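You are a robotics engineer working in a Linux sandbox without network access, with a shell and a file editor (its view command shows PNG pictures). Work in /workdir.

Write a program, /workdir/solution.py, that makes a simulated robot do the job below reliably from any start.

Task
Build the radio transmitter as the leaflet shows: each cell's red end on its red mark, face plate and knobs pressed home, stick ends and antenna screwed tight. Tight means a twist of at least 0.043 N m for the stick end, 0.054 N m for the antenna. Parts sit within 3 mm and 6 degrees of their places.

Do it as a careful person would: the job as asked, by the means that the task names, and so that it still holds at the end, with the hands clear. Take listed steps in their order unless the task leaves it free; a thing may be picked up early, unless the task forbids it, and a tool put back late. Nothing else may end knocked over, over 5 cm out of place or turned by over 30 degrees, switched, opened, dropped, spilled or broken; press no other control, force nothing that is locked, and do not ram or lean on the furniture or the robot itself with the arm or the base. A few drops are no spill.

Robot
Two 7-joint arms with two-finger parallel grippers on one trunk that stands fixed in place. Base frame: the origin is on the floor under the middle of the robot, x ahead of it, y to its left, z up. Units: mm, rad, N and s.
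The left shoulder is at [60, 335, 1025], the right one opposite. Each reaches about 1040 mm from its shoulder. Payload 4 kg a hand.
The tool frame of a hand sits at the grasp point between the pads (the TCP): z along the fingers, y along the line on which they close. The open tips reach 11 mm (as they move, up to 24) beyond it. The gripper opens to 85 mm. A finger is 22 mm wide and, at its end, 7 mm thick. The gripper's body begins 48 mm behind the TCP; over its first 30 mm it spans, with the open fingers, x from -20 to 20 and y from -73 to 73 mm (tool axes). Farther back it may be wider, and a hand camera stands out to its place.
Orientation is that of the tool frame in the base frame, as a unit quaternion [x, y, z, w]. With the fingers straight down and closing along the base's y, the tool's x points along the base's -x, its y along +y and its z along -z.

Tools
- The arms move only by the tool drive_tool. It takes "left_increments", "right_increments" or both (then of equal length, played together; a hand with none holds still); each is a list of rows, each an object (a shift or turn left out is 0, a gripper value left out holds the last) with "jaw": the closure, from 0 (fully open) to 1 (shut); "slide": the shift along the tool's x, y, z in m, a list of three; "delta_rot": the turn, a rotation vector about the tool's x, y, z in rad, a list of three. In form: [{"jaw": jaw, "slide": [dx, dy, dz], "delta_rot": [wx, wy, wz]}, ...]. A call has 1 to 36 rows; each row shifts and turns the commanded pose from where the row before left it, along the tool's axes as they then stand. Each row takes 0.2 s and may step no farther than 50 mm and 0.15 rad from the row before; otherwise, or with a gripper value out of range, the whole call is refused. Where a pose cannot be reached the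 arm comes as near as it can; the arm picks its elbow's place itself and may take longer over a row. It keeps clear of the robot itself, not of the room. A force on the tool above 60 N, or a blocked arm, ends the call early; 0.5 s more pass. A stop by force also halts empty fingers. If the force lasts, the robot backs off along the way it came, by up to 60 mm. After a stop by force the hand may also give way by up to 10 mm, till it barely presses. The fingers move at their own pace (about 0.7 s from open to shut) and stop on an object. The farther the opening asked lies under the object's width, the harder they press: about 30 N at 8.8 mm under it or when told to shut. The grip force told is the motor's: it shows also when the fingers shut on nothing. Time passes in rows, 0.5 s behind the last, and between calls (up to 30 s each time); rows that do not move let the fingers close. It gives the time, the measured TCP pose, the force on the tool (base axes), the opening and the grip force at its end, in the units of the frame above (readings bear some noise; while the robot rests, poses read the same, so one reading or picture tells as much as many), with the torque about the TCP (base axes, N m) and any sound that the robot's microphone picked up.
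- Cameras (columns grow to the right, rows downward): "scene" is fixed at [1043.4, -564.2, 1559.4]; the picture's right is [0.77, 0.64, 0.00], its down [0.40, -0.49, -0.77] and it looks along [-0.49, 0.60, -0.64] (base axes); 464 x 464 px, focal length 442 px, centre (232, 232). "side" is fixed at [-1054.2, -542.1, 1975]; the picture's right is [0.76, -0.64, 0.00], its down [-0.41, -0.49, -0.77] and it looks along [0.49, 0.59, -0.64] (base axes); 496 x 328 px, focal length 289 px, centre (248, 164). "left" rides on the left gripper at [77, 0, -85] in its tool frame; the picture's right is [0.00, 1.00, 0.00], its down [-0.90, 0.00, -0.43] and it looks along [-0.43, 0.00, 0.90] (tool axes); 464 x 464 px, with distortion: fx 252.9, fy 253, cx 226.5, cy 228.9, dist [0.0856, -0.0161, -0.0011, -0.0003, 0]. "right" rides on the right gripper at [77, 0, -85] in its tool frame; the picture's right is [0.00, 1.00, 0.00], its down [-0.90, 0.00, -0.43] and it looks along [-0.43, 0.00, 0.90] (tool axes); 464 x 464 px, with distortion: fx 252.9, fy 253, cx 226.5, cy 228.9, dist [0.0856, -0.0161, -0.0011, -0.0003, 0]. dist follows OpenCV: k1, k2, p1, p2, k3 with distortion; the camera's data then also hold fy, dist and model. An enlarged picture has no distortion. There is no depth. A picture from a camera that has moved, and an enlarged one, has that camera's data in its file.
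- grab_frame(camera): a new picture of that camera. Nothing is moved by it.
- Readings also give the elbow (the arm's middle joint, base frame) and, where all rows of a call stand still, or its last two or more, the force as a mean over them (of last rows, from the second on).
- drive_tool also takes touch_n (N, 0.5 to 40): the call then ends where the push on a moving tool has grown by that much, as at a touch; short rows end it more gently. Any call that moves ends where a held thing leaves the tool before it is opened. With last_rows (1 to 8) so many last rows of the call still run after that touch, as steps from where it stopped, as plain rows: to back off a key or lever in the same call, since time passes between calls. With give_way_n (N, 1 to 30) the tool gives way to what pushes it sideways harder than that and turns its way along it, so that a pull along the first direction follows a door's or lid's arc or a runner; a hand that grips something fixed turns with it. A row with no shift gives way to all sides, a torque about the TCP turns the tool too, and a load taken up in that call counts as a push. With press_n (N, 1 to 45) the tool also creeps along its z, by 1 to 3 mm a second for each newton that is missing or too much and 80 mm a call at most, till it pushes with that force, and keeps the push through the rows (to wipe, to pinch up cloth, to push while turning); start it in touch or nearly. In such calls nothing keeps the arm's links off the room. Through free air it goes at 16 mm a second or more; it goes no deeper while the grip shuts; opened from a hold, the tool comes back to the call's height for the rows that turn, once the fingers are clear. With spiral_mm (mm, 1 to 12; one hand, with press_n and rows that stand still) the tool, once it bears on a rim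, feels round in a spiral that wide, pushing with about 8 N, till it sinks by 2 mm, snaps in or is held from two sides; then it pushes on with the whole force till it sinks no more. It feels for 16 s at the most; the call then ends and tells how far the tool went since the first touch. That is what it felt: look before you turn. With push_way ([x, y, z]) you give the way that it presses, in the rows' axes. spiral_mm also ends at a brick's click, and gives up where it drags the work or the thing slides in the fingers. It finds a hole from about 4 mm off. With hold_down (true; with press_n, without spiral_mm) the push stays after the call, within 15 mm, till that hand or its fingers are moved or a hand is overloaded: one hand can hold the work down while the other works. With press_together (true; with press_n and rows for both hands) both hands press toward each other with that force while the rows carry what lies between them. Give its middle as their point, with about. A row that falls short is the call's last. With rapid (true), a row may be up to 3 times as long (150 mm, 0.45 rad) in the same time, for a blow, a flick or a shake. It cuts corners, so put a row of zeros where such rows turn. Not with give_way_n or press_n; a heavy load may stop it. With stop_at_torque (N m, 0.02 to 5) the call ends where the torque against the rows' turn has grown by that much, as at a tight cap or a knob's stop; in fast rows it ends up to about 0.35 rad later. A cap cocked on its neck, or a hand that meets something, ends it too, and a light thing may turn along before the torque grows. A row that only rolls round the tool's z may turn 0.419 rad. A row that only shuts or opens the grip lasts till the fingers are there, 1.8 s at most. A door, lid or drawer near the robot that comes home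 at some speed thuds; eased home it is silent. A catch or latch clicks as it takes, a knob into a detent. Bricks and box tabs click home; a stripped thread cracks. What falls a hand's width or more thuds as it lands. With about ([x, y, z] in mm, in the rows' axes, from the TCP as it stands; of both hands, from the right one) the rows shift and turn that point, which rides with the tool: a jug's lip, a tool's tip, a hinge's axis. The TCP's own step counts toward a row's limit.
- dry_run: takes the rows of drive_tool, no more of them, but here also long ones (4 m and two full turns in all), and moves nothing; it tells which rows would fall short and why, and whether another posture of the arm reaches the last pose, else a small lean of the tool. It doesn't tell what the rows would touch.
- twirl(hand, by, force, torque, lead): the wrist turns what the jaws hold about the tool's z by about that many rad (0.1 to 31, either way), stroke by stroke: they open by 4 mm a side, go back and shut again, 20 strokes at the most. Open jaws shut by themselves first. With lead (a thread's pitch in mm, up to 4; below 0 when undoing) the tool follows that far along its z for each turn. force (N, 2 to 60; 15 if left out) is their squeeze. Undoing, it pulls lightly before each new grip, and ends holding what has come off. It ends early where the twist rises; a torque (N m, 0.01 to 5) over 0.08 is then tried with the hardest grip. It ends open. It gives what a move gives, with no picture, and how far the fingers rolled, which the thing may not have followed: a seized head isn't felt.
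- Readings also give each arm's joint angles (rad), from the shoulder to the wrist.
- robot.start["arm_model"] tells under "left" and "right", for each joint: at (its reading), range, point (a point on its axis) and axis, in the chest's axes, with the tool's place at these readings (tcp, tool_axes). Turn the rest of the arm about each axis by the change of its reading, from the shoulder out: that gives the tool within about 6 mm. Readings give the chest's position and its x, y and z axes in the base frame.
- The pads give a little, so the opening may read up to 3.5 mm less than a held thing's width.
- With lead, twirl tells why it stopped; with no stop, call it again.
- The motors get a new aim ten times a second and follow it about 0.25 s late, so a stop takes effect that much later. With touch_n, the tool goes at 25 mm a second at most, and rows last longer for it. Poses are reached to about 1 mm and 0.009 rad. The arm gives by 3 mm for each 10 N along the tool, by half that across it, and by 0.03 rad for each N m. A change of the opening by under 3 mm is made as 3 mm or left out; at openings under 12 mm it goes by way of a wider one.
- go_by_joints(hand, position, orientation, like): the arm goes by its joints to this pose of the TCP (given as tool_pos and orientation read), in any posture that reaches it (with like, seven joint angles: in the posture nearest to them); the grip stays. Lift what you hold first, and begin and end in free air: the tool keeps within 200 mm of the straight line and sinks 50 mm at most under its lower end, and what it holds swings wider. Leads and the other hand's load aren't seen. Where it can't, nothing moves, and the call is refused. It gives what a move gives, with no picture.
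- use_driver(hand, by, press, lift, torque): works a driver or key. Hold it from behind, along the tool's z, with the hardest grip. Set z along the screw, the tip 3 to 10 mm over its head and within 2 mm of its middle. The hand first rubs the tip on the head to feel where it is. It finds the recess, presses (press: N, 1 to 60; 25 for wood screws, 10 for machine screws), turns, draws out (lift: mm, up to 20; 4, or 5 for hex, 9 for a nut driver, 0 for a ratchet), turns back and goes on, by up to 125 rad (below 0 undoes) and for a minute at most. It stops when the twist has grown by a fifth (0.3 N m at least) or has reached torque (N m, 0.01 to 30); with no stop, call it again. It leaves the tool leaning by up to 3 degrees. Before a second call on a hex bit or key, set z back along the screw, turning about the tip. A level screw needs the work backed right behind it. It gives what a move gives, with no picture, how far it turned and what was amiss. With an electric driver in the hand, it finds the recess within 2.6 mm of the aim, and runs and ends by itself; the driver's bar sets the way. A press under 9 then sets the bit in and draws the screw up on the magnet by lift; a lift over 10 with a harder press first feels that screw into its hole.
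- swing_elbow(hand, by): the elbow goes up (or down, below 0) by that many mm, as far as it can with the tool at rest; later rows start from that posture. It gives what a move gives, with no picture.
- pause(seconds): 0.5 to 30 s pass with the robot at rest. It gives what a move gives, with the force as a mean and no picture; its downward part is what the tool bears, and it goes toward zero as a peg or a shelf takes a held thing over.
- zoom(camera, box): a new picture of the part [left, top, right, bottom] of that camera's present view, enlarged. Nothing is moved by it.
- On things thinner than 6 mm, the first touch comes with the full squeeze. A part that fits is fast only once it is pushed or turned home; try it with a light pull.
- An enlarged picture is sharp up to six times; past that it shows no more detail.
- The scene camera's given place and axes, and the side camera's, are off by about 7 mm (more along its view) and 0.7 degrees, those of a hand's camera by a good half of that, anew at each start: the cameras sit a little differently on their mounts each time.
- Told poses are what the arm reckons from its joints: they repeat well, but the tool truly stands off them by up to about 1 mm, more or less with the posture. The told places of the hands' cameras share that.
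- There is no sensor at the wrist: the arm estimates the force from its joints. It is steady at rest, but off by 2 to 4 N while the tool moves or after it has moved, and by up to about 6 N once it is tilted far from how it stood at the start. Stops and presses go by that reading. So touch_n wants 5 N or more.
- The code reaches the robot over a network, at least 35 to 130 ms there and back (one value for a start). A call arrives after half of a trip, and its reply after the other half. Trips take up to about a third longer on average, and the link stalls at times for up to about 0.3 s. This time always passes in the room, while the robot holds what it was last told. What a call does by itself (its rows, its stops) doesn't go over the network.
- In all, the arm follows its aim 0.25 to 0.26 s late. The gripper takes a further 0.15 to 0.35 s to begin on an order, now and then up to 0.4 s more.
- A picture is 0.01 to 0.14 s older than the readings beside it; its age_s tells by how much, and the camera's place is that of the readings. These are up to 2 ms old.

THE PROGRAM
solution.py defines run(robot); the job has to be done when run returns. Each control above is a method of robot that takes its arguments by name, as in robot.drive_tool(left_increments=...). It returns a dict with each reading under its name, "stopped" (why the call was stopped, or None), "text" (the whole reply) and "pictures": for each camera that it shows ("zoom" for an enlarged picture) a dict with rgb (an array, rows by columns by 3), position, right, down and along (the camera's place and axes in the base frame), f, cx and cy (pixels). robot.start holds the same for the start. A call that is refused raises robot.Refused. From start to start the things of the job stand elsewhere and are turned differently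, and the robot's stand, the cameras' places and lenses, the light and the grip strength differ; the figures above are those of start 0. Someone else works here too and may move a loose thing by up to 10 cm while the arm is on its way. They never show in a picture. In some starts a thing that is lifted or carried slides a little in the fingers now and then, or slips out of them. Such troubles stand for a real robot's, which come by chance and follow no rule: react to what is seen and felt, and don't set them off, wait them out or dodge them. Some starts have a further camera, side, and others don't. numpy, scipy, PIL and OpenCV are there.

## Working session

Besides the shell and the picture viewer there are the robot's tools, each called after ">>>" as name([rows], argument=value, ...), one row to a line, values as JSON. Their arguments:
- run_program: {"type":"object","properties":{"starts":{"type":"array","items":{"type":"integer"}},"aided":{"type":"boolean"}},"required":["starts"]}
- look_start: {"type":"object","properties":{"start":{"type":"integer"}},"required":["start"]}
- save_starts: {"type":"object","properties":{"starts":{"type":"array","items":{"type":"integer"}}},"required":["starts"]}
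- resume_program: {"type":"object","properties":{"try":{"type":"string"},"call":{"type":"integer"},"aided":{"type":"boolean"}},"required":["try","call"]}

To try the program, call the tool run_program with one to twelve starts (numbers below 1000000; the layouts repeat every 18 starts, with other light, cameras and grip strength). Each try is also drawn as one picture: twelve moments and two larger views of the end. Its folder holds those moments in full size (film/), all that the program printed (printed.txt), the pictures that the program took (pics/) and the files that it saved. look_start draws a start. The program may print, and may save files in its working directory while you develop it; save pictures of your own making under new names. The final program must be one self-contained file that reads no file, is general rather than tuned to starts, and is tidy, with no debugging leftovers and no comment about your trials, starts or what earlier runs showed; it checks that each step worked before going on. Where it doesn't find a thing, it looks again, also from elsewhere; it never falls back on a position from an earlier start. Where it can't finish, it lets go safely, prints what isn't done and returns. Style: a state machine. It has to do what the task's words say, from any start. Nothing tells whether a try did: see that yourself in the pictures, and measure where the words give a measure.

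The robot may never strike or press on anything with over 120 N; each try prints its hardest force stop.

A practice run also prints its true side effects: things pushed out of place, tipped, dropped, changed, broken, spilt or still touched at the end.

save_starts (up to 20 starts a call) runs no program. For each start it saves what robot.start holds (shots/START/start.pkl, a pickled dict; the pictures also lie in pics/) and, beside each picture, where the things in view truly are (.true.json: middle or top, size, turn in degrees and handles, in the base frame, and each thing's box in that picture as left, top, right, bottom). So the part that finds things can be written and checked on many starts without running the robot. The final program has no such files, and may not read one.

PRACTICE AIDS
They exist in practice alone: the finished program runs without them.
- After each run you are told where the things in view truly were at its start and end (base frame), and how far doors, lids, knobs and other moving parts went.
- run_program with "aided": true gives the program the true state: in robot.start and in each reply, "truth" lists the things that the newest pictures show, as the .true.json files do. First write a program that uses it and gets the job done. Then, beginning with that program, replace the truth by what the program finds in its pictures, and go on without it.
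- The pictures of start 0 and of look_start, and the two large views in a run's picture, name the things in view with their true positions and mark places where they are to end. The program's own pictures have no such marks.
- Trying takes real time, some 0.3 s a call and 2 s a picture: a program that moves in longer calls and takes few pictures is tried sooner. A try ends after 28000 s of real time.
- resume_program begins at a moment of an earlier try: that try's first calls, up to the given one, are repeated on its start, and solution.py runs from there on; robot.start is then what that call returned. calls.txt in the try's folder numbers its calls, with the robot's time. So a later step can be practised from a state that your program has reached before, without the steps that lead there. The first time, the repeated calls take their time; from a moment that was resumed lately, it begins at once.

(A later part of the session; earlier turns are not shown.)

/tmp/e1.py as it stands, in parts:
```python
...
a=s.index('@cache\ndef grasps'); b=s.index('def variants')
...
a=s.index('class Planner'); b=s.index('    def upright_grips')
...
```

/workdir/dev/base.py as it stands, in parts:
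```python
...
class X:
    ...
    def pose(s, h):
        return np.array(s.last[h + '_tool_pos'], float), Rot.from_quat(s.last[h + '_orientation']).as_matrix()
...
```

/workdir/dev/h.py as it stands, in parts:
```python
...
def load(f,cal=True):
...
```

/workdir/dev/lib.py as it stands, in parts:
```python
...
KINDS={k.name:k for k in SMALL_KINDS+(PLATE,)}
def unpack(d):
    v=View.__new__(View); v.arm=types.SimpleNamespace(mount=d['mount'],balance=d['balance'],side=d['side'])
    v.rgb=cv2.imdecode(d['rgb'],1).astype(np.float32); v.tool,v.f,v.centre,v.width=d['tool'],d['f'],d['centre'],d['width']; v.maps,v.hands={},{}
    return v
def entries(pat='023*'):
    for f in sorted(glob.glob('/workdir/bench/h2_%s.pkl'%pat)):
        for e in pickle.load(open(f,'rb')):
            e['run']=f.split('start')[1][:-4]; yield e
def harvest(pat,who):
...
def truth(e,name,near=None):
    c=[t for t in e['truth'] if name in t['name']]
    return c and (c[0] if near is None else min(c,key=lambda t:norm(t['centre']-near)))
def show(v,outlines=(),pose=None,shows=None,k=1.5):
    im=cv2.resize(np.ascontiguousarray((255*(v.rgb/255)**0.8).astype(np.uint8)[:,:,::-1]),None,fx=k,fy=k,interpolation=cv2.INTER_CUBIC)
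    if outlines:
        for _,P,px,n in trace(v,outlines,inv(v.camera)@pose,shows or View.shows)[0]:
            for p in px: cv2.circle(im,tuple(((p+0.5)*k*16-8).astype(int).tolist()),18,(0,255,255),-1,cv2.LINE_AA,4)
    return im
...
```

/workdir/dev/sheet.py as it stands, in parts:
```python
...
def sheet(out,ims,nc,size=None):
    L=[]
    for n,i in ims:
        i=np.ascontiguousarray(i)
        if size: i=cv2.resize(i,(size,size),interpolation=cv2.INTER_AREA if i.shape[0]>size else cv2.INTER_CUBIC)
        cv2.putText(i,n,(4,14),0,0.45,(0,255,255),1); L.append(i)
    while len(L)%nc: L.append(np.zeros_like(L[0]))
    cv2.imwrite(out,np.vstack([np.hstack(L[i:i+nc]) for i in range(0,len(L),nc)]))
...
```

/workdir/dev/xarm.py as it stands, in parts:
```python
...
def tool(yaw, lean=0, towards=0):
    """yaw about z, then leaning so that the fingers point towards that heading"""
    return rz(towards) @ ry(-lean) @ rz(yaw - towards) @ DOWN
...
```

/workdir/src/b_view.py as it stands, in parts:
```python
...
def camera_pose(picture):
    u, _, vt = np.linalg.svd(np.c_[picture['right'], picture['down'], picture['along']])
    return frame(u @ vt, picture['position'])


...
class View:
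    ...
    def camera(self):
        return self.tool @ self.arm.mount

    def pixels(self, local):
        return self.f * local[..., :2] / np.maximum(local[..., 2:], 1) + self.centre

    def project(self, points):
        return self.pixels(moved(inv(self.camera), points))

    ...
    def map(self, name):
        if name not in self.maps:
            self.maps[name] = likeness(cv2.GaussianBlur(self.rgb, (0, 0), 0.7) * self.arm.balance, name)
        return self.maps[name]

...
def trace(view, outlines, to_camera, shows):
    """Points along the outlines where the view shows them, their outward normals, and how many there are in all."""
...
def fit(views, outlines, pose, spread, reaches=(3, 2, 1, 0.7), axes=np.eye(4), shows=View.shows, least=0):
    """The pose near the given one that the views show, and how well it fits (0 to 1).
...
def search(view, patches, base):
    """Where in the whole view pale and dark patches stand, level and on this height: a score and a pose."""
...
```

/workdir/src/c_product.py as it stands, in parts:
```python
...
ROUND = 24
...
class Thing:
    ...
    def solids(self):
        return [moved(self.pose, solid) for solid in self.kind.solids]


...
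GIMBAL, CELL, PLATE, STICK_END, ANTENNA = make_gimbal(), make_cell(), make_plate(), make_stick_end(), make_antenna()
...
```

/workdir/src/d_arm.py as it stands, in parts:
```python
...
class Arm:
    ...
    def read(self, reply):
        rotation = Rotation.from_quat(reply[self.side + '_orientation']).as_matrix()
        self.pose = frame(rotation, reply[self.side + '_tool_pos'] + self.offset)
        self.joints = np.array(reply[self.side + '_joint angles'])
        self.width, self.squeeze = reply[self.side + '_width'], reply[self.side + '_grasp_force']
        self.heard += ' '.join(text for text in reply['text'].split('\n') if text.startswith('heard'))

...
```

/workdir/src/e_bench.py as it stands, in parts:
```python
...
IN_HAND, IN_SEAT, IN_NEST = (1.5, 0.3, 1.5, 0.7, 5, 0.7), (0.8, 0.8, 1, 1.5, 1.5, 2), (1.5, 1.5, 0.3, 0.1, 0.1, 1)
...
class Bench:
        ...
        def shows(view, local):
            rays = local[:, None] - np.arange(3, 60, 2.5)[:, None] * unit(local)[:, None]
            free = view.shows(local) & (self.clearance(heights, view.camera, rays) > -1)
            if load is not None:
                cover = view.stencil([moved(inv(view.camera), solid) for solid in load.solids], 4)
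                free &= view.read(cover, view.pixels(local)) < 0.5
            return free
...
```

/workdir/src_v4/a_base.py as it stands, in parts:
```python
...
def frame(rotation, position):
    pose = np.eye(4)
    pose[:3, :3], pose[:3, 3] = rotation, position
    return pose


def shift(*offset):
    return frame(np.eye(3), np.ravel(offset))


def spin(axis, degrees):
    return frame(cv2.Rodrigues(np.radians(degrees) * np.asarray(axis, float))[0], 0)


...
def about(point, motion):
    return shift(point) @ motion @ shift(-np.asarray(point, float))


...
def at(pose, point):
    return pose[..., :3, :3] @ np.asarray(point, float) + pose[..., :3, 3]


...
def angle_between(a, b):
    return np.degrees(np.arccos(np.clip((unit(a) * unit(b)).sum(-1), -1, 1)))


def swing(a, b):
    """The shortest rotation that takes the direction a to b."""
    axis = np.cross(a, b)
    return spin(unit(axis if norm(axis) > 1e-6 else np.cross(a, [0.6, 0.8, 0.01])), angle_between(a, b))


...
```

```bash
cd /workdir; grep -n "INSPECT #1282" runs/028_start100/log.txt; awk '/INSPECT #1282/,/SURVEY #1310/' runs/028_start100/log.txt | cut -c1-260; awk '/INSPECT #722/,/CHECK/' runs/028_start100/log.txt | cut -c1-220 | grep -v '^    \.' | head -30
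```

```text
1515:INSPECT #1282 t2545 antenna
INSPECT #1282 t2545 antenna
    .l n17 [ 450.2  380.5 1000. ] e[0.2 0.3 0.1] a0.3 F[0.5 2.4 0.5] w85.1  
    .r n10 [ 743.4 -226.2  932.4] e[ 0.1 -0.7  0.8] a0.1 F[-0.6  1.1 -2.3] w85.1  
    .r n8 [ 755.9 -259.6  930.8] e[ 0.2 -0.2  0.3] a0.1 F[-0.3  0.2 -0.1] w85.1  
   ways antenna 2 1.09 [ 779.3 -227.9  795.6] y4.5 t0.1 TRUE d[-0.7 -0.9 -0.4] y-90 t0
PLAN #1287 t2556 antenna
   move antenna right w14 gap5.0 c0.8 seat=True lean 26>26 take[ 772.3 -224.8  797.6] put[754.2  39.3 833.9]
PICK #1287 t2556 antenna
    .r n10 [ 754.  -216.6  836.6] e[-0.5  0.1 -1.5] a0.1 F[-0.6 -0.1 -1.1] w85.1  
   fit pick antenna sup 1.00 d[0.  0.1 0. ] r[0.  0.  0.9] TRUE d[-0.7 -0.9 -0.4] y-90 t0
    .r n3 [ 773.2 -223.6  881.5] e[0.9 1.3 0.8] a0.4 F[ 0.   1.  -3.1] w23.7  
    .r n21 [ 773.3 -224.3  797.5] e[ 1.   0.6 -0.1] a0.1 F[-0.4  0.1 -1.9] w23.7 touch=7 
    .r n1 [ 773.9 -225.3  797.3] e[ 1.2 -0.7 -0.2] a0.1 F[-0.5  0.  -1.8] w13.6  
    .r n7 [ 772.4 -224.2  881. ] e[0.1 0.7 0.3] a0.1 F[-0.4  1.4 -3.9] w13.6  
CARRY #1293 t2571 antenna
    .r n12 [755.7  40.4 916.4] e[ 0.2  0.2 -0.5] a0.2 F[-0.9  0.3 -1.1] w13.6  
   fit attempt antenna sup 0.51 d[0.  0.2 0.1] r[0.1 0.1 0. ] TRUE d[ 0.  -0.3  1.1] y-27 t0
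   fit attempt antenna sup 0.29 d[ 1.   0.8 -0.3] r[-0.4  0.6 -0. ] TRUE d[-2.5 -2.3 -1.4] y-27 t0
   fit attempt antenna sup 0.49 d[ 1.3  1.2 -1.3] r[ 2.1 -3.1 -0. ] TRUE d[-2.5 -2.1 -2.4] y-27 t0
   fit attempt antenna sup 0.54 d[ 0.2  0.4 -0.5] r[-3.8  3.8 -0.1] TRUE d[-3.1 -2.5 -1.6] y-27 t0
   fit attempt antenna sup 0.21 d[ 0.1  0.1 -0.1] r[-1.8  2.5 -0. ] TRUE d[-1.6 -1.7 -5.8] y-27 t0
   fit attempt antenna sup 0.52 d[ 0.4  0.5 -0.6] r[ 1.1 -1.4  0. ] TRUE d[-1.6 -1.4 -6.2] y-27 t0
   fit attempt antenna sup 0.54 d[ 0.2  0.4 -0.1] r[-0.7 -0.5 -0.2] TRUE d[-1.7 -1.4 -5.8] y-27 t0
   fit attempt antenna sup 0.00 d[0. 0. 0.] r[ 0. -0. -0.] TRUE d[ 0.  -0.4  1. ] y-27 t0
   fit attempt antenna sup 0.51 d[0.  0.2 0.1] r[0.1 0.1 0. ] TRUE d[ 0.  -0.3  1.1] y-27 t0
   fit attempt antenna sup 0.24 d[-0.   0.3 -0.6] r[-2.   2.1 -0.1] TRUE d[ 0.1 -0.   0.5] y-27 t0
   fit attempt antenna sup 0.42 d[-0.3 -0.4  0.1] r[-0.   0.7 -0.1] TRUE d[ 1.5  0.5 -3.4] y-27 t0
   fit attempt antenna sup 0.66 d[-1.  -0.4  0.3] r[-1.6  2.2  0. ] TRUE d[ 0.9  0.5 -3.1] y-27 t0
   fit attempt antenna sup 0.40 d[-1.8 -1.  -0.1] r[-1.4  1.8  0. ] TRUE d[ 0.  -0.  -3.5] y-27 t0
   fit attempt antenna sup 0.75 d[ 0.2  0.  -0.1] r[ 2.5 -3.2 -0. ] TRUE d[3.6 2.1 3.2] y-27 t0
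   fit attempt antenna sup 0.36 d[-1.  -0.7  0.1] r[-1.4  1.8  0. ] TRUE d[2.8 1.7 3.3] y-27 t0
   fit attempt antenna sup 0.24 d[ 0.9  0.9 -0.5] r[ 0.6 -1.4 -0.1] TRUE d[4.4 3.1 2.7] y-27 t0
   fit attempt antenna sup 0.47 d[-0.1 -0.1 -0. ] r[ 0.8 -0.7 -0. ] TRUE d[ 5.2  3.4 -1.3] y-27 t0
   fit attempt antenna sup 0.48 d[-1.  -0.6  0.3] r[-0.4  0.6  0. ] TRUE d[ 4.3  3.  -1. ] y-27 t0
   fit attempt antenna sup 0.41 d[0.1 0.3 0. ] r[-0.  -0.1 -0. ] TRUE d[ 5.4  3.9 -1.3] y-27 t0
   fit locate_case face plate sup 0.67 d[-0.4 -0.7  0. ] r[-0.  -0.  -0.1] TRUE d[-0.1 -0.8 -0.4] y-90 t0
   rise 0.0
    .r n2 [751.   37.1 916.2] e[-0.7  0.  -0.4] a0.4 F[-0.6  0.5 -1.6] w13.6  
   fit attempt antenna sup 0.00 d[ 0.4 -0.4 -0.2] r[ 2.2 -0.4  0. ] TRUE d[2.9 1.2 3.6] y-27 t8
   fit attempt antenna sup 0.00 d[-3.3 -2.7  0.4] r[-0.6  2.  -0.2] TRUE d[-3.9 -3.5  1.4] y-27 t8
   fit attempt antenna sup 0.00 d[1.3 0.3 0.3] r[-3.1  3.8 -0. ] TRUE d[ 0.8 -0.2  1.4] y-27 t8
   fit attempt antenna sup 0.61 d[-1.3 -0.7  0.5] r[-1.4  0.9 -0.1] TRUE d[-2.  -1.3  1.6] y-27 t8
   fit attempt antenna sup 0.41 d[-0.  0.  0.] r[-1.5  2.1 -0. ] TRUE d[ 1.5  1.  -3.1] y-27 t8
   fit attempt antenna sup 0.85 d[1.  0.8 0. ] r[ 0.8 -0.7  0. ] TRUE d[ 2.4  1.7 -3. ] y-27 t8
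   fit attempt antenna sup 0.67 d[-2.5 -1.6  0.2] r[-2.2  2.8 -0. ] TRUE d[-0.9 -0.6 -2.9] y-27 t8
   fit attempt antenna sup 0.53 d[-0.1 -0.1  0. ] r[ 0.1  0.2 -0. ] TRUE d[2.4 1.6 3.9] y-27 t8
   fit attempt antenna sup 0.00 d[ 0.4 -0.4 -0.2] r[ 2.2 -0.4  0. ] TRUE d[2.9 1.2 3.6] y-27 t8
   fit attempt antenna sup 0.42 d[1.1 0.9 0.2] r[ 1.2 -2.1 -0.1] TRUE d[3.4 2.6 4. ] y-27 t8
   fit attempt antenna sup 0.32 d[-0.8 -0.6  0. ] r[ 0.8 -1.4  0. ] TRUE d[ 3.8  2.8 -0.3] y-27 t8
   fit attempt antenna sup 0.00 d[-0. -0. -0.] r[-0.  0.  0.] TRUE d[ 4.7  3.4 -0.3] y-27 t8
   fit attempt antenna sup 0.28 d[ 2.1  1.6 -0. ] r[-0.2  0.  -0. ] TRUE d[ 6.9  5.1 -0.3] y-27 t8
   fit attempt antenna sup 0.19 d[-0.9 -0.7  0. ] r[-0.3 -0.1  0.1] TRUE d[4.9 3.6 6.7] y-27 t8
   fit attempt antenna sup 0.00 d[-0.  0. -0.] r[-0.  0.  0.] TRUE d[5.8 4.3 6.6] y-27 t8
   fit attempt antenna sup 0.32 d[ 0.2  0.2 -0.1] r[ 0.7 -1.2 -0. ] TRUE d[6.  4.4 6.5] y-27 t8
   fit attempt antenna sup 0.23 d[-0.2 -0.4  0.2] r[-2.7  3.8 -0. ] TRUE d[8.  5.8 2.5] y-27 t8
   fit attempt antenna sup 0.18 d[0.1 0.1 0. ] r[-1.   1.3  0. ] TRUE d[8.3 6.2 2.5] y-27 t8
   fit attempt antenna sup 0.53 d[ 0.2  0.1 -0.1] r[-1.7  2.3 -0. ] TRUE d[8.4 6.2 2.4] y-27 t8
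   fit locate_case face plate sup 0.62 d[-0.4 -0.1  0.1] r[ 0.  0. -0.] TRUE d[-0.6 -0.9 -0.3] y-90 t0
   rise 0.0
    .r n1 [751.6  37.2 916.6] e[ 0.2  0.1 -0.2] a0.3 F[-1.1  0.7 -2.1] w13.6  
INSERT #1298 t2576 antenna
    .r n5 [751.6  37.2 851.8] e[ 0.2  0.1 -0.5] a0.2 F[-2.1 -0.3  0.1] w13.6 touch=12 
    .r n9 [752.3  37.2 842.9] e[0.9 0.1 3.1] a0.2 F[-2.9  0.   2.3] w13.6 touch=6 
    .r n1 [751.8  37.1 840.5] e[ 0.  -0.  -0.5] a0.1 F[-1.6  0.  -1.3] w18.4  
    .r n6 [751.6  36.5 922.6] e[-0.2 -0.6  0.1] a0.2 F[-1.1  0.1 -2.2] w18.4  
SCREW #1302 t2585 antenna
    .r n16 [ 451.6 -381.5 1000.3] e[ 1.6 -1.7  0.4] a0.4 F[ 0.1  1.2 -0.8] w85.1  
    .l n14 [751.5  38.1 919.5] e[-1.2 -1.3 -0.7] a0.3 F[ 0.1  1.  -1.5] w22.1  
   fit locate_case face plate sup 0.98 d[0.5 0.2 0. ] r[ 0.  -0.   0.1] TRUE d[-0.1 -0.8 -0.2] y-90 t0
    .l n28 [752.4  39.6 836.2] e[-0.7  0.  -0.9] a0.2 F[ 0.8  1.8 -0.2] w22.1 touch=7 
    .l n2 [752.4  39.8 836.2] e[-0.7  0.2 -0.9] a0.2 F[ 0.8  1.9 -0.2] w0.0  
    .l n14 [758.1  51.1 820.8] e[  0.2   0.3 -16.3] a0.3 F[-2.7  3.1  3.7] w0.0 press=4 
    .l JUMP [758.5  51.4 820.8]
    .l n15 [753.1  39.3 837.3] e[-0.  -0.3  0.2] a0.4 F[ 0.9  1.1 -1.3] w22.1  
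  SETBACK the antenna is not between the fingers
RECOVER #1310 t2611 antenna
SURVEY #1310 t2611 antenna
INSPECT #722 t1388 display module
   ways display module 2 0.95 [619.1  44.3 776.1] y-0.8 t13.1 TRUE d[-0.9 -0.7  2.1] y-90 t12
   ways display module 2 0.97 [618.9  44.3 775.6] y-1.0 t13.1 TRUE d[-1.1 -0.7  1.6] y-90 t12
PLAN #726 t1394 display module
   move display module left w53 gap5.0 c2.2 seat=True lean 15>13 take[617.6  49.1 797.7] put[616.2  50.5 791.7]
PICK #726 t1394 display module
   fit pick display module sup 0.88 d[ 0.1 -0.  -0.4] r[ 0.  -0.   0.3] TRUE d[-1.  -0.7  1.2] y-90 t12
CARRY #732 t1406 display module
   fit attempt display module sup 1.00 d[ 1.4 -0.  -0.1] r[-0.2 -5.  -0.3] TRUE d[-0.1 -0.6  0.6] y-91 t4
   fit locate_case case sup 0.71 d[-0.1  0.4 -0. ] r[ 0.  -0.   0.4] 
   rise 0.0
   fit attempt display module sup 1.00 d[-0.  0.  0.] r[-0.2  0.2 -0.2] TRUE d[ 0.4 -0.8 -0.1] y-90 t1
   fit locate_case case sup 0.83 d[ 0.2 -0.3 -0.2] r[-0.  -0.  -0.1] 
   rise 0.0
INSERT #738 t1411 display module
CHECK #742 t1417 display module
```

```bash
cd /workdir; ls dev; cat dev/t44.py; ls runs/028_start100/pics | sed -n '1,5p'; ls runs/028_start100/pics | wc -l; grep -n "zoom" runs/028_start100/calls.txt | awk -F: '$1>1280 && $1<1310'
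```

```text
__pycache__
ba1.py
ba2.py
base.py
bm.py
brief.sh
build.sh
collect.py
dropper.py
dv.py
ed.py
edit1.py
edit2.py
ex.py
geo1.py
geo2.py
geo3.py
h.py
h2.py
h3.py
h4.py
h5.py
harvest.py
kin.py
lib.py
limit.py
mont.py
ortho.py
p1.pkl
p_case.pkl
p_case2.pkl
poses.pkl
rep.py
replay.py
seg.sh
seg2.sh
sheet.py
t1.py
t10.py
t11.py
t12.py
t13.py
t14.py
t15.py
t16.py
t17.py
t18.py
t19.py
t2.py
t20.py
t21.py
t22.py
t3.py
t30.py
t31.py
t32.py
t33.py
t34.py
t35.py
t36.py
t37.py
t38.py
t39.py
t4.py
t40.py
t41.py
t42.py
t43.py
t44.py
t46.py
t47.py
t48.py
t49.py
t5.py
t50.py
t51.py
t52.py
t53.py
t54.py
t55.py
t6.py
t7.py
t8.py
t9.py
tr.py
wrap.py
x_press.py
xarm.py
# t44.py RUNPAT who kind lo hi [near]: recorded results drawn on their views
exec(open('/workdir/dev/lib.py').read())
ims=[]
for spec in sys.argv[1:]:
    pat,who,kind,lo,hi,*near=spec.split(':')
    for e in harvest('*'+pat,who):
        if kind in e['kind'] and int(lo)<=e['call']<=int(hi):
            k=KINDS[e['kind']]; s,p=e['res'][0]; t=truth(e,k.name,at(p,k.middle)); b,_=bench_of(e)
            if near and (not t or norm(t['centre']-at(p,k.middle))>float(near[0])): continue
            for v in e['views']: ims.append(('%s %d %.2f t%.0f/%s'%(e['run'][-2:],e['call'],s,angle_between(p[:3,2],Z),t and t['tilt']),show(unpack(v),k.outlines,p,b.sight(b.floor()))))
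n=len(ims); nc=2 if n<=4 else 3 if n<=9 else 4 if n<=16 else 5 if n<=25 else 6
print(n); sheet('/workdir/v/a.png',ims[:36],min(nc,n),min(696,1500//nc))
000_left.json
000_left.png
000_right.json
000_right.png
000_scene.json
1108
1281:1281 2545.5 s zoom
1284:1284 2553.1 s zoom
1286:1286 2555.5 s zoom
1288:1288 2559.3 s zoom
1294:1294 2574.2 s zoom
1296:1296 2575.5 s zoom
1304:1304 2594.5 s zoom
```

```bash
cd /workdir; ls runs/028_start100/pics | grep -E "^12(9[0-9])|^130[0-9]"; cat dev/sheet.py; cat dev/replay.py
```

```text
1293_zoom.json
1293_zoom.png
1294_zoom.json
1294_zoom.png
1296_zoom.json
1296_zoom.png
1298_zoom.json
1298_zoom.png
1300_zoom.json
1300_zoom.png
1301_zoom.json
1301_zoom.png
1303_zoom.json
1303_zoom.png
1305_zoom.json
1305_zoom.png
1307_zoom.json
1307_zoom.png
1309_zoom.json
1309_zoom.png
import sys,pickle,cv2,numpy as np,re
def sheet(out,ims,nc,size=None):
    L=[]
    for n,i in ims:
        i=np.ascontiguousarray(i)
        if size: i=cv2.resize(i,(size,size),interpolation=cv2.INTER_AREA if i.shape[0]>size else cv2.INTER_CUBIC)
        cv2.putText(i,n,(4,14),0,0.45,(0,255,255),1); L.append(i)
    while len(L)%nc: L.append(np.zeros_like(L[0]))
    cv2.imwrite(out,np.vstack([np.hstack(L[i:i+nc]) for i in range(0,len(L),nc)]))
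if __name__=='__main__':
    out,nc,size,pat=sys.argv[1],int(sys.argv[2]),int(sys.argv[3]),sys.argv[4]
    ims=[]
    for f in sys.argv[5:]:
        d=pickle.load(open(f,'rb'))
        ims+=[(f.split('/')[-2][9:]+' '+k,v['rgb'][:,:,::-1]) for k,v in d.items() if re.search(pat,k) and k not in('things','start')]
    print(len(ims),ims[0][1].shape); sheet(out,ims,nc,size)
import sys,pickle,glob,os,re,io
sys.path.insert(0,'/workdir/dev')
from sheet import sheet
class Done(BaseException): pass
class Fake:
    class Refused(Exception): pass
    def __init__(s,run,upto=1e9):
        s.f=open(run+'/rec.pkl','rb'); s.start=pickle.load(s.f); s.n=0; s.upto=upto
        s.drops={int(n)+1 for n in re.findall(r'CARRY #(\d+).*\n +DEV DROP',open(run+'/log.txt').read())}
    def __getattr__(s,name):
        def call(**kw):
            s.n+=1
            try: n,r=pickle.load(s.f)
            except EOFError: raise Done('end')
            if n!=name or s.n>s.upto: raise Done('diverged at %d: %s vs %s'%(s.n,name,n))
            if isinstance(r,str): raise s.Refused(r)
            r['pictures']={k:dict(p,rgb=cv2.imdecode(p['rgb'],1)) for k,p in r['pictures'].items()}
            if s.n in s.drops: r['stopped']='dev drop'
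            return r
        return call
def show(v,outlines=(),pose=None,shows=None,k=1.5):
    im=cv2.resize(np.ascontiguousarray((255*(v.rgb/255)**0.8).astype(np.uint8)[:,:,::-1]),None,fx=k,fy=k,interpolation=cv2.INTER_CUBIC)
    if outlines:
        for _,P,px,n in trace(v,outlines,inv(v.camera)@pose,shows or View.shows):
            for p in px: cv2.circle(im,tuple(((p+0.5)*k*16-8).astype(int).tolist()),18,(0,255,255),-1,cv2.LINE_AA,4)
    return im
def load_program(run,current):
    fs=sorted(glob.glob('/workdir/src/*.py'))+['/workdir/dev/wrap.py'] if current else [run+'/solution.py']
    for f in fs: exec(compile(open(f).read().split('# ---- dev only: lets')[0],f,'exec'),globals())
def replay(run_dir,upto=1e9,log=None):
    Dev.replay=True; Dev.log=log or io.StringIO(); Dev.calls=0
    try: globals()['run'](Fake(run_dir,upto))
    except Done as e: print(e)
if __name__=='__main__':
    # replay.py RUN pattern lo hi [cur] : overlay sheet of the fits between two calls
    rd=glob.glob('/workdir/runs/'+sys.argv[1])[0]; pat,lo,hi=sys.argv[2],int(sys.argv[3]),int(sys.argv[4])
    load_program(rd,len(sys.argv)>5); ims={}
    def hook(who,views,outlines,pose,shows,sup):
        if re.search(pat,who) and lo<=Dev.calls<=hi:
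            for i,v in enumerate(views):
                key=(who,id(v.rgb) if who=='ways' else Dev.calls,i,id(outlines))
                if key not in ims or who=='ways' or sup>ims[key][2]: ims[key]=('%d %s %.2f'%(Dev.calls,who,sup),show(v,outlines,pose,shows),sup,v)
    Dev.hook=hook; replay(rd,hi,open('/workdir/v/replay.txt','w'))
    ims=[v[:2] for v in ims.values()]; n=len(ims); nc=2 if n<=4 else 3 if n<=9 else 4 if n<=16 else 5 if n<=25 else 6
    print(n); sheet('/workdir/v/a.png',ims,min(nc,n),min(696,1500//nc))
```

```bash
cd /workdir; cat > dev/t56.py <<'E'
# builds bench/load.pkl: in-hand views with the hold that the pick gave
exec(open('/workdir/dev/lib.py').read())
import re
out=[]
for d in sorted(glob.glob('/workdir/runs/02[3-8]_start*')):
    try: f=open(d+'/rec.pkl','rb')
    except OSError: continue
    start=pickle.load(f); R=[None]
    while True:
        try: R.append(pickle.load(f))
        except EOFError: break
    log=open(d+'/log.txt').read(); H=list(harvest(d.split('/')[-1],'inspect'))
    def tp(r,side): return frame(Rotation.from_quat(r[side+'_orientation']).as_matrix(),r[side+'_tool_pos'])
    arms={}
    for e in H:
        v=e['views'][-1]; side=v['side']
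        if side not in arms and R[e['call']][0]=='zoom':
            told=inv(tp(start,side))@camera_pose(start['pictures'][side])
            off=(v['tool']-camera_pose(R[e['call']][1]['pictures']['zoom'])@inv(told))[:3,3]
            if norm(off)<5: arms[side]=(told,off,v['mount'],v['balance'])
    for m in re.finditer(r'move (.*) (left|right) w(\d+).*\nPICK #(\d+).*\n((?: .*\n)*)CARRY #(\d+).*\n((?: .*\n)*)(\w+) #(\d+)',log):
        name,side,n0,n,n1=m[1],m[2],int(m[4]),int(m[6]),int(m[9])
        if side not in arms: continue
        c=[e for e in H if e['call']<=n0 and e['kind']==name]
        if not c: continue
        k=KINDS[name]; pose=c[-1]['res'][0][1]
        p=re.search(r'fit pick .* d\[(.*?)\] r\[(.*?)\]',m[5]); dd,rr=(np.array(p[i].split(),float) for i in(1,2))
        cen=at(pose,np.vstack([o.points for o in k.outlines]).mean(0)); pose=shift(dd)@about(cen,spin(rr,1))@pose
        told,off,mount,bal=arms[side]
        grip=shift(off)@tp(R[n-1][1],side); hold=inv(grip)@pose
        axis_pt=at(hold,[*k.solids[-1].mean(0)[:2],0]); 
        if k.turns==ROUND and abs(hold[1,2])<0.5:
            hold=swing(hold[:3,2],hold[:3,2]*[1,0,1])@shift(-at(hold,k.middle))@hold; hold=shift(at(inv(grip)@pose,k.middle)*[1,0,1])@hold
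        for i in range(n+1,n1+1):
            if R[i][0]=='zoom':
                r=R[i][1]; pic=r['pictures']['zoom']
                v=dict(rgb=pic['rgb'],tool=shift(off)@camera_pose(pic)@inv(told),f=pic['f'],centre=np.array([pic['cx'],pic['cy']])-0.5,width=r[side+'_width'],mount=mount,balance=bal,side=side)
                out.append(dict(run=d.split('/')[-1],call=i,kind=name,hold=hold,view=v,truth=r.get('truth') or [],next=m[8])); break
    print(d,len(out))
pickle.dump(out,open('/workdir/bench/load.pkl','wb'))
E
python dev/t56.py | tail -3
cat > dev/t57.py <<'E'
exec(open('/workdir/dev/lib.py').read())
E=[e for e in pickle.load(open('/workdir/bench/load.pkl','rb')) if e['kind']=='antenna']
ims=[]
for e in E:
    v=unpack(e['view']); k=ANTENNA; pose=v.tool@e['hold']
    murk = cv2.erode(v.map('black'), np.ones((7, 7), np.uint8))
    sh=lambda _,local: v.shows(local, True) & (v.read(murk, v.pixels(local)) < 0.5)
    p,s=fit([v],k.outlines,pose,IN_HAND,axes=v.tool,shows=sh)
    t=truth(e,'antenna'); ray=at(pose,k.middle)-v.camera[:3,3]
    n=sum(len(q[1]) for q in trace(v,k.outlines,inv(v.camera)@p,sh)[0])
    print(e['run'],e['call'],e['next'],'sup %.2f n%d'%(s,n),'ang %.0f'%angle_between(ray,pose[:3,2]),'guess',t and (at(pose,k.middle)-t['centre'])@v.tool[:3,:3],'fit',t and (at(p,k.middle)-t['centre'])@v.tool[:3,:3],t and t['tilt'],'%.0f'%angle_between(p[:3,2],Z))
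    ims.append(('%s %d %.2f'%(e['run'][-3:],e['call'],s),show(v,k.outlines,p,sh)))
sheet('/workdir/v/a.png',ims[-30:],6,250)
E
python dev/t57.py
```

```text
/workdir/runs/026_start91 0
/workdir/runs/026_start93 0
/workdir/runs/026_start94 0Traceback (most recent call last):
  File "/workdir/dev/t56.py", line 37, in <module>
    v=dict(rgb=pic['rgb'],tool=shift(off)@camera_pose(pic)@inv(told),f=pic['f'],centre=np.array([pic['cx'],pic['cy']])-0.5,width=r[side+'_width'],mount=mount,balance=bal,side=side)
                                                                                                                                 ~^^^^^^^^^^^^^^^
KeyError: 'right_width'
Traceback (most recent call last):
  File "/workdir/dev/t57.py", line 2, in <module>
    E=[e for e in pickle.load(open('/workdir/bench/load.pkl','rb')) if e['kind']=='antenna']
                              ~~~~^^^^^^^^^^^^^^^^^^^^^^^^^^^^^^^^
FileNotFoundError: [Errno 2] No such file or directory: '/workdir/bench/load.pkl'
```

```bash
cd /workdir; sed -i "s/width=r\[side+'_width'\]/width=R[n][1][side+'_width']/" dev/t56.py; ls runs/026_start94 runs/025_start84 runs/027_start95; python dev/t56.py | tail -13;  python dev/t57.py
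```

```text
runs/025_start84:
calls.txt
film
film.png
log.txt
pics
printed.txt
rec.pkl
solution.py

runs/026_start94:
calls.txt
film
film.png
log.txt
pics
printed.txt
rec.pkl
solution.py

runs/027_start95:
calls.txt
film
film.png
harvest.pkl
log.txt
pics
printed.txt
rec.pkl
solution.py
/workdir/runs/026_start94 0
/workdir/runs/027_start92 5
/workdir/runs/027_start95 23
/workdir/runs/027_start96 26
/workdir/runs/027_start97 47
/workdir/runs/027_start98 52
/workdir/runs/027_start99 59
/workdir/runs/028_start100 81
/workdir/runs/028_start101 99
/workdir/runs/028_start102 111
/workdir/runs/028_start103 128
/workdir/runs/028_start104 144
/workdir/runs/028_start105 161
027_start95 226 SET_DOWN sup 0.90 n39 ang 153 guess [-0.11  0.07 -0.75] fit [ 0.33  0.2  -0.82] 1 1
027_start95 922 INSERT sup 0.68 n31 ang 167 guess [-0.22  0.49 -0.82] fit [-0.39  0.5  -0.98] 0 0
028_start100 1295 INSERT sup 0.52 n42 ang 167 guess [ 0.17  0.36 -1.05] fit [ 0.33  0.25 -1.02] 0 0
028_start100 1382 SET_DOWN sup 0.95 n61 ang 65 guess [-0.53 -0.44 -1.16] fit [-1.59 -0.46  0.49] 92 93
028_start100 1400 INSERT sup 0.94 n47 ang 161 guess [0.22 1.19 0.24] fit [-0.6   1.21 -0.  ] 2 2
028_start101 861 INSERT sup 0.58 n26 ang 170 guess [-0.12  0.03  0.26] fit [-0.52  0.03 -0.05] 0 1
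028_start103 802 INSERT sup 0.79 n24 ang 168 guess [1.46 0.18 0.16] fit [ 0.9   0.21 -0.11] 1 1
028_start104 858 SET_DOWN sup 0.81 n58 ang 71 guess [ 0.41  0.99 -0.89] fit [-0.51  0.78 -0.44] 90 91
028_start104 878 INSERT sup 0.85 n73 ang 97 guess [-0.09  0.53 -0.06] fit [-0.71  0.46 -0.63] 2 5
028_start105 1076 INSERT sup 0.61 n32 ang 168 guess [-0.47 -0.17  0.97] fit [-0.45 -0.29  1.26] 0 0
```

View /workdir/v/a.png

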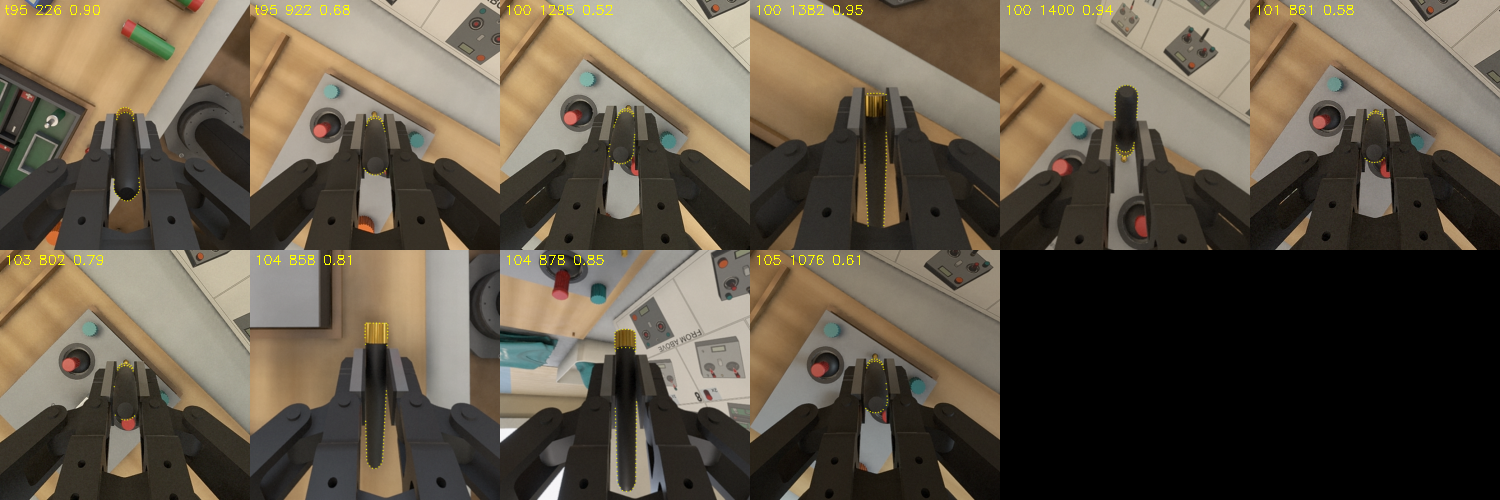

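```bash
cd /workdir; ls bench | head -70 | tr '\n' ' '; df -h /workdir | tail -1; grep -h -A6 "^CARRY.*antenna" runs/02[3-6]*/log.txt | grep "fit attempt" | awk '{print $5}' | sort | uniq -c | tr '\n' ' '
```

```text
020_start0.pkl 022_start1.pkl 022_start10.pkl 022_start11.pkl 022_start12.pkl 022_start2.pkl 022_start3.pkl 022_start4.pkl 022_start5.pkl 022_start6.pkl 022_start7.pkl 022_start8.pkl 022_start9.pkl cell_hand.pkl drops.pkl g_side.pkl h2_023_start41.pkl h2_023_start42.pkl h2_023_start43.pkl h2_023_start44.pkl h2_023_start45.pkl h2_023_start46.pkl h2_023_start47.pkl h2_023_start48.pkl h2_023_start49.pkl h2_023_start51.pkl h2_023_start52.pkl h2_023_start53.pkl h2_i023_start41.pkl h2_i023_start42.pkl h2_i023_start43.pkl h2_i023_start44.pkl h2_i023_start45.pkl h2_i023_start46.pkl h2_i023_start47.pkl h2_i023_start48.pkl h2_i023_start49.pkl h2_i023_start51.pkl h2_i023_start52.pkl h2_i023_start53.pkl h2_i024_start54.pkl h2_i024_start55.pkl h2_i024_start56.pkl h2_i024_start57.pkl h2_i024_start58.pkl h2_i024_start61.pkl h2_i024_start62.pkl h2_i024_start65.pkl h2_i024_start66.pkl h2_i024_start68.pkl h2_i024_start69.pkl h2_i024_start71.pkl h2_i025_start76.pkl h2_i025_start82.pkl h2_i025_start85.pkl h2_i025_start88.pkl h2_i026_start90.pkl h2_i026_start91.pkl h2_i026_start93.pkl h2_i026_start94.pkl h2_l024_start54.pkl h2_l024_start55.pkl h2_l024_start56.pkl h2_l024_start57.pkl h2_l024_start58.pkl h2_l024_start61.pkl h2_l024_start62.pkl h2_l024_start65.pkl h2_l024_start66.pkl h2_l024_start68.pkl /dev/vda        252G   11G   71G  14% /
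      2 0.20       2 0.21       2 0.22       1 0.23       2 0.24       3 0.25       2 0.26       1 0.27       1 0.28       2 0.29       3 0.30       2 0.31       1 0.32       2 0.33       1 0.35       3 0.36       4 0.37       5 0.38       1 0.39       4 0.40       5 0.41       3 0.42       5 0.43       3 0.44       4 0.45       1 0.46       1 0.47       3 0.48       3 0.50       4 0.51       3 0.52       4 0.53       3 0.54       1 0.55       4 0.56       1 0.58       1 0.59       3 0.60       1 0.61       4 0.62       1 0.63       3 0.65       2 0.66       2 0.69       1 0.70       1 0.72 
```

```bash
cd /workdir; python - <<'E'
import re
s=open('dev/t56.py').read()
s=s.replace("H=list(harvest(d.split('/')[-1],'inspect'))","H=list(harvest(d.split('/')[-1],'inspect')) or list(entries('i'+d.split('/')[-1]))")
open('dev/t56.py','w').write(s)
E
python - <<'E'
import pickle
e=pickle.load(open('/workdir/bench/h2_i026_start90.pkl','rb'))[0]; print(e.keys())
E
python dev/t56.py | tail -1
```

```text
dict_keys(['who', 'views', 'kind', 'start', 'res', 'case', 'board', 'things', 'truth', 'call'])
/workdir/runs/028_start105 606
```

```bash
cd /workdir; cat > dev/t57.py <<'E'
exec(open('/workdir/dev/lib.py').read())
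E=[e for e in pickle.load(open('/workdir/bench/load.pkl','rb')) if e['kind']=='antenna']
ims=[]
for e in E:
    v=unpack(e['view']); k=ANTENNA; pose=v.tool@e['hold']
    murk = cv2.erode(v.map('black'), np.ones((7, 7), np.uint8))
    sh=lambda _,local: v.shows(local, True) & (v.read(murk, v.pixels(local)) < 0.5)
    p,s=fit([v],k.outlines,pose,IN_HAND,axes=v.tool,shows=sh)
    t=truth(e,'antenna'); ray=at(pose,k.middle)-v.camera[:3,3]
    n=sum(len(q[1]) for q in trace(v,k.outlines,inv(v.camera)@p,sh)[0])
    print(e['run'],e['call'],e['next'],'sup %.2f n%d'%(s,n),'ang %.0f'%angle_between(ray,pose[:3,2]),'guess',t and (at(pose,k.middle)-t['centre'])@v.tool[:3,:3],'fit',t and (at(p,k.middle)-t['centre'])@v.tool[:3,:3],t and t['tilt'],'%.0f'%angle_between(p[:3,2],Z))
    if angle_between(ray,pose[:3,2])>160:
        im=show(v,k.outlines,p,sh,3); c=((v.project(at(p,k.middle))+.5)*3).astype(int)
        ims.append(('%s %d %.2f'%(e['run'][-3:],e['call'],s),im[c[1]-250:c[1]+250,c[0]-250:c[0]+250]))
sheet('/workdir/v/a.png',ims[-12:],4,375)
E
python dev/t57.py
```

```text
023_start41 692 INSERT sup 0.58 n31 ang 168 guess [ 0.19 -0.77 -0.33] fit [ 0.16 -1.05 -0.01] 0 1Traceback (most recent call last):
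  File "/workdir/dev/t57.py", line 14, in <module>
    ims.append(('%s %d %.2f'%(e['run'][-3:],e['call'],s),im[c[1]-250:c[1]+250,c[0]-250:c[0]+250]))
                                                            ~^^^
IndexError: index 1 is out of bounds for axis 0 with size 1
```

View /workdir/v/a.png

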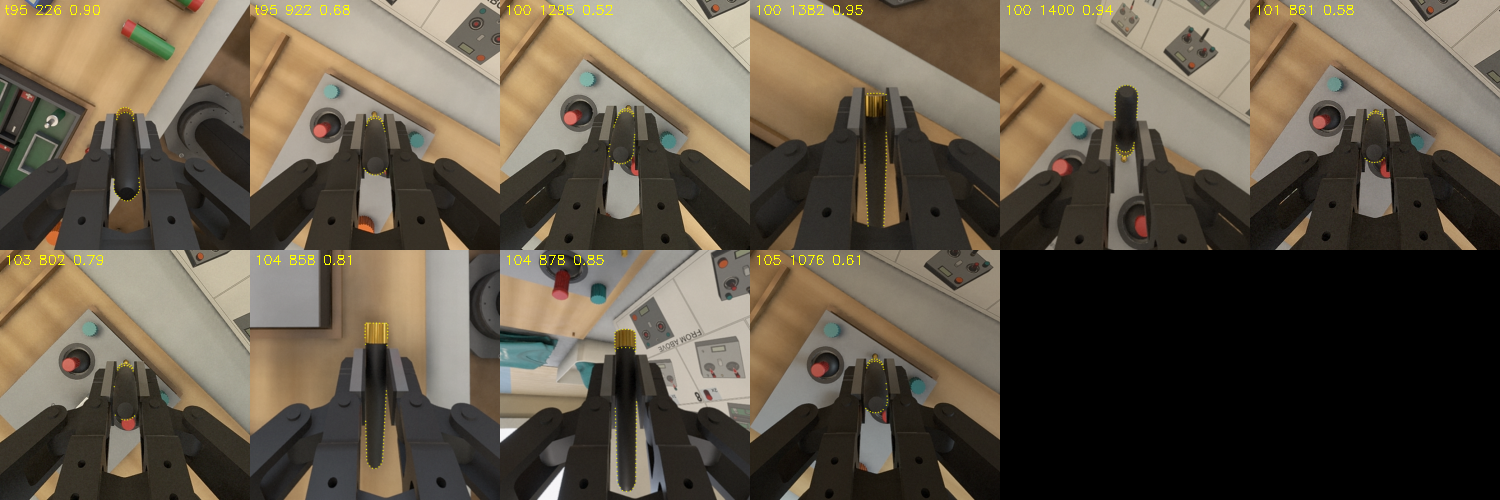

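```bash
cd /workdir; sed -i 's/c=((v.project(at(p,k.middle))+.5)\*3).astype(int)/c=((v.project(at(p,k.middle)[None])[0]+.5)*3).astype(int)/' dev/t57.py; python dev/t57.py
```

```text
023_start41 692 INSERT sup 0.58 n31 ang 168 guess [ 0.19 -0.77 -0.33] fit [ 0.16 -1.05 -0.01] 0 1
023_start42 586 INSERT sup 0.64 n27 ang 169 guess [ 1.19 -0.36 -0.01] fit [ 0.35 -0.49 -0.52] 1 1
023_start43 594 INSERT sup 0.79 n28 ang 164 guess [ 0.56 -0.04 -2.25] fit [ 0.86 -0.02 -2.06] 0 0
023_start44 557 INSERT sup 0.55 n27 ang 167 guess [ 1.22 -0.47  1.3 ] fit [ 0.65 -0.51  0.81] 1 0
023_start45 521 INSERT sup 0.68 n31 ang 168 guess [-1.17  0.15 -0.71] fit [-0.62  0.19 -0.19] 0 0
023_start46 551 INSERT sup 0.81 n31 ang 169 guess [-0.06 -0.24  0.68] fit [-0.2  -0.22  0.63] 0 0
023_start49 571 INSERT sup 0.64 n27 ang 170 guess [0.72 0.33 1.33] fit [-0.2   0.36  0.65] 1 1
023_start51 664 INSERT sup 0.50 n31 ang 168 guess [ 1.24  0.07 -0.7 ] fit [ 0.62 -0.07 -0.75] 0 1
024_start54 544 INSERT sup 0.62 n24 ang 168 guess [ 0.25 -0.67  0.66] fit [ 0.07 -0.72  0.51] 0 0
024_start56 678 INSERT sup 0.52 n27 ang 169 guess [-0.9  -0.57 -0.5 ] fit [-0.4  -0.7  -0.07] 1 1
024_start57 517 INSERT sup 0.62 n32 ang 166 guess [-0.88  0.11 -0.2 ] fit [-0.94 -0.11 -0.14] 1 1
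024_start58 579 INSERT sup 0.62 n29 ang 167 guess [-0.3  -0.92  0.4 ] fit [-0.93 -0.82  0.11] 1 1
024_start61 583 INSERT sup 0.69 n28 ang 168 guess [-0.08 -0.18  0.47] fit [-0.2  -0.18  0.45] 1 1
024_start62 621 INSERT sup 0.64 n35 ang 168 guess [-1.16 -0.18  0.17] fit [-1.01 -0.03  0.45] 1 1
024_start65 487 RECOVER sup 0.51 n34 ang 167 guess [-0.28  0.38 -0.18] fit [-0.45  0.53 -0.28] 0 0
024_start65 505 INSERT sup 0.44 n36 ang 167 guess [-0.89  0.26  0.43] fit [-0.88  0.43  0.54] 1 0
024_start68 537 INSERT sup 0.63 n27 ang 166 guess [-1.33 -0.4   0.04] fit [-0.83 -0.35  0.45] 0 1
025_start76 540 INSERT sup 0.62 n26 ang 167 guess [-1.14 -0.29  0.44] fit [-0.73 -0.33  0.75] 0 1
025_start85 616 INSERT sup 0.65 n23 ang 170 guess [-0.07 -0.29  1.01] fit [-0.   -0.5   0.96] 1 1
025_start88 662 INSERT sup 0.62 n30 ang 167 guess [ 0.05 -0.7   1.13] fit [-0.94 -1.06  1.23] 1 0
026_start91 901 INSERT sup 0.62 n28 ang 167 guess [ 0.16 -0.6   0.6 ] fit [-0.41 -0.49  0.31] 1 1
026_start93 736 INSERT sup 0.70 n30 ang 166 guess [ 1.44 -0.26 -0.93] fit [ 0.91 -0.36 -1.28] 0 0
026_start94 1102 INSERT sup 0.53 n29 ang 167 guess [-0.8  -0.38  0.12] fit [-0.55 -0.32  0.44] 0 0
027_start95 226 SET_DOWN sup 0.90 n39 ang 153 guess [-0.11  0.07 -0.75] fit [ 0.33  0.2  -0.82] 1 1
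027_start95 922 INSERT sup 0.68 n31 ang 167 guess [-0.22  0.49 -0.82] fit [-0.39  0.5  -0.98] 0 0
028_start100 1295 INSERT sup 0.52 n42 ang 167 guess [ 0.17  0.36 -1.05] fit [ 0.33  0.25 -1.02] 0 0
028_start100 1382 SET_DOWN sup 0.95 n61 ang 65 guess [-0.53 -0.44 -1.16] fit [-1.59 -0.46  0.49] 92 93
028_start100 1400 INSERT sup 0.94 n47 ang 161 guess [0.22 1.19 0.24] fit [-0.6   1.21 -0.  ] 2 2
028_start101 861 INSERT sup 0.58 n26 ang 170 guess [-0.12  0.03  0.26] fit [-0.52  0.03 -0.05] 0 1
028_start103 802 INSERT sup 0.79 n24 ang 168 guess [1.46 0.18 0.16] fit [ 0.9   0.21 -0.11] 1 1
028_start104 858 SET_DOWN sup 0.81 n58 ang 71 guess [ 0.41  0.99 -0.89] fit [-0.51  0.78 -0.44] 90 91
028_start104 878 INSERT sup 0.85 n73 ang 97 guess [-0.09  0.53 -0.06] fit [-0.71  0.46 -0.63] 2 5
028_start105 1076 INSERT sup 0.61 n32 ang 168 guess [-0.47 -0.17  0.97] fit [-0.45 -0.29  1.26] 0 0
```

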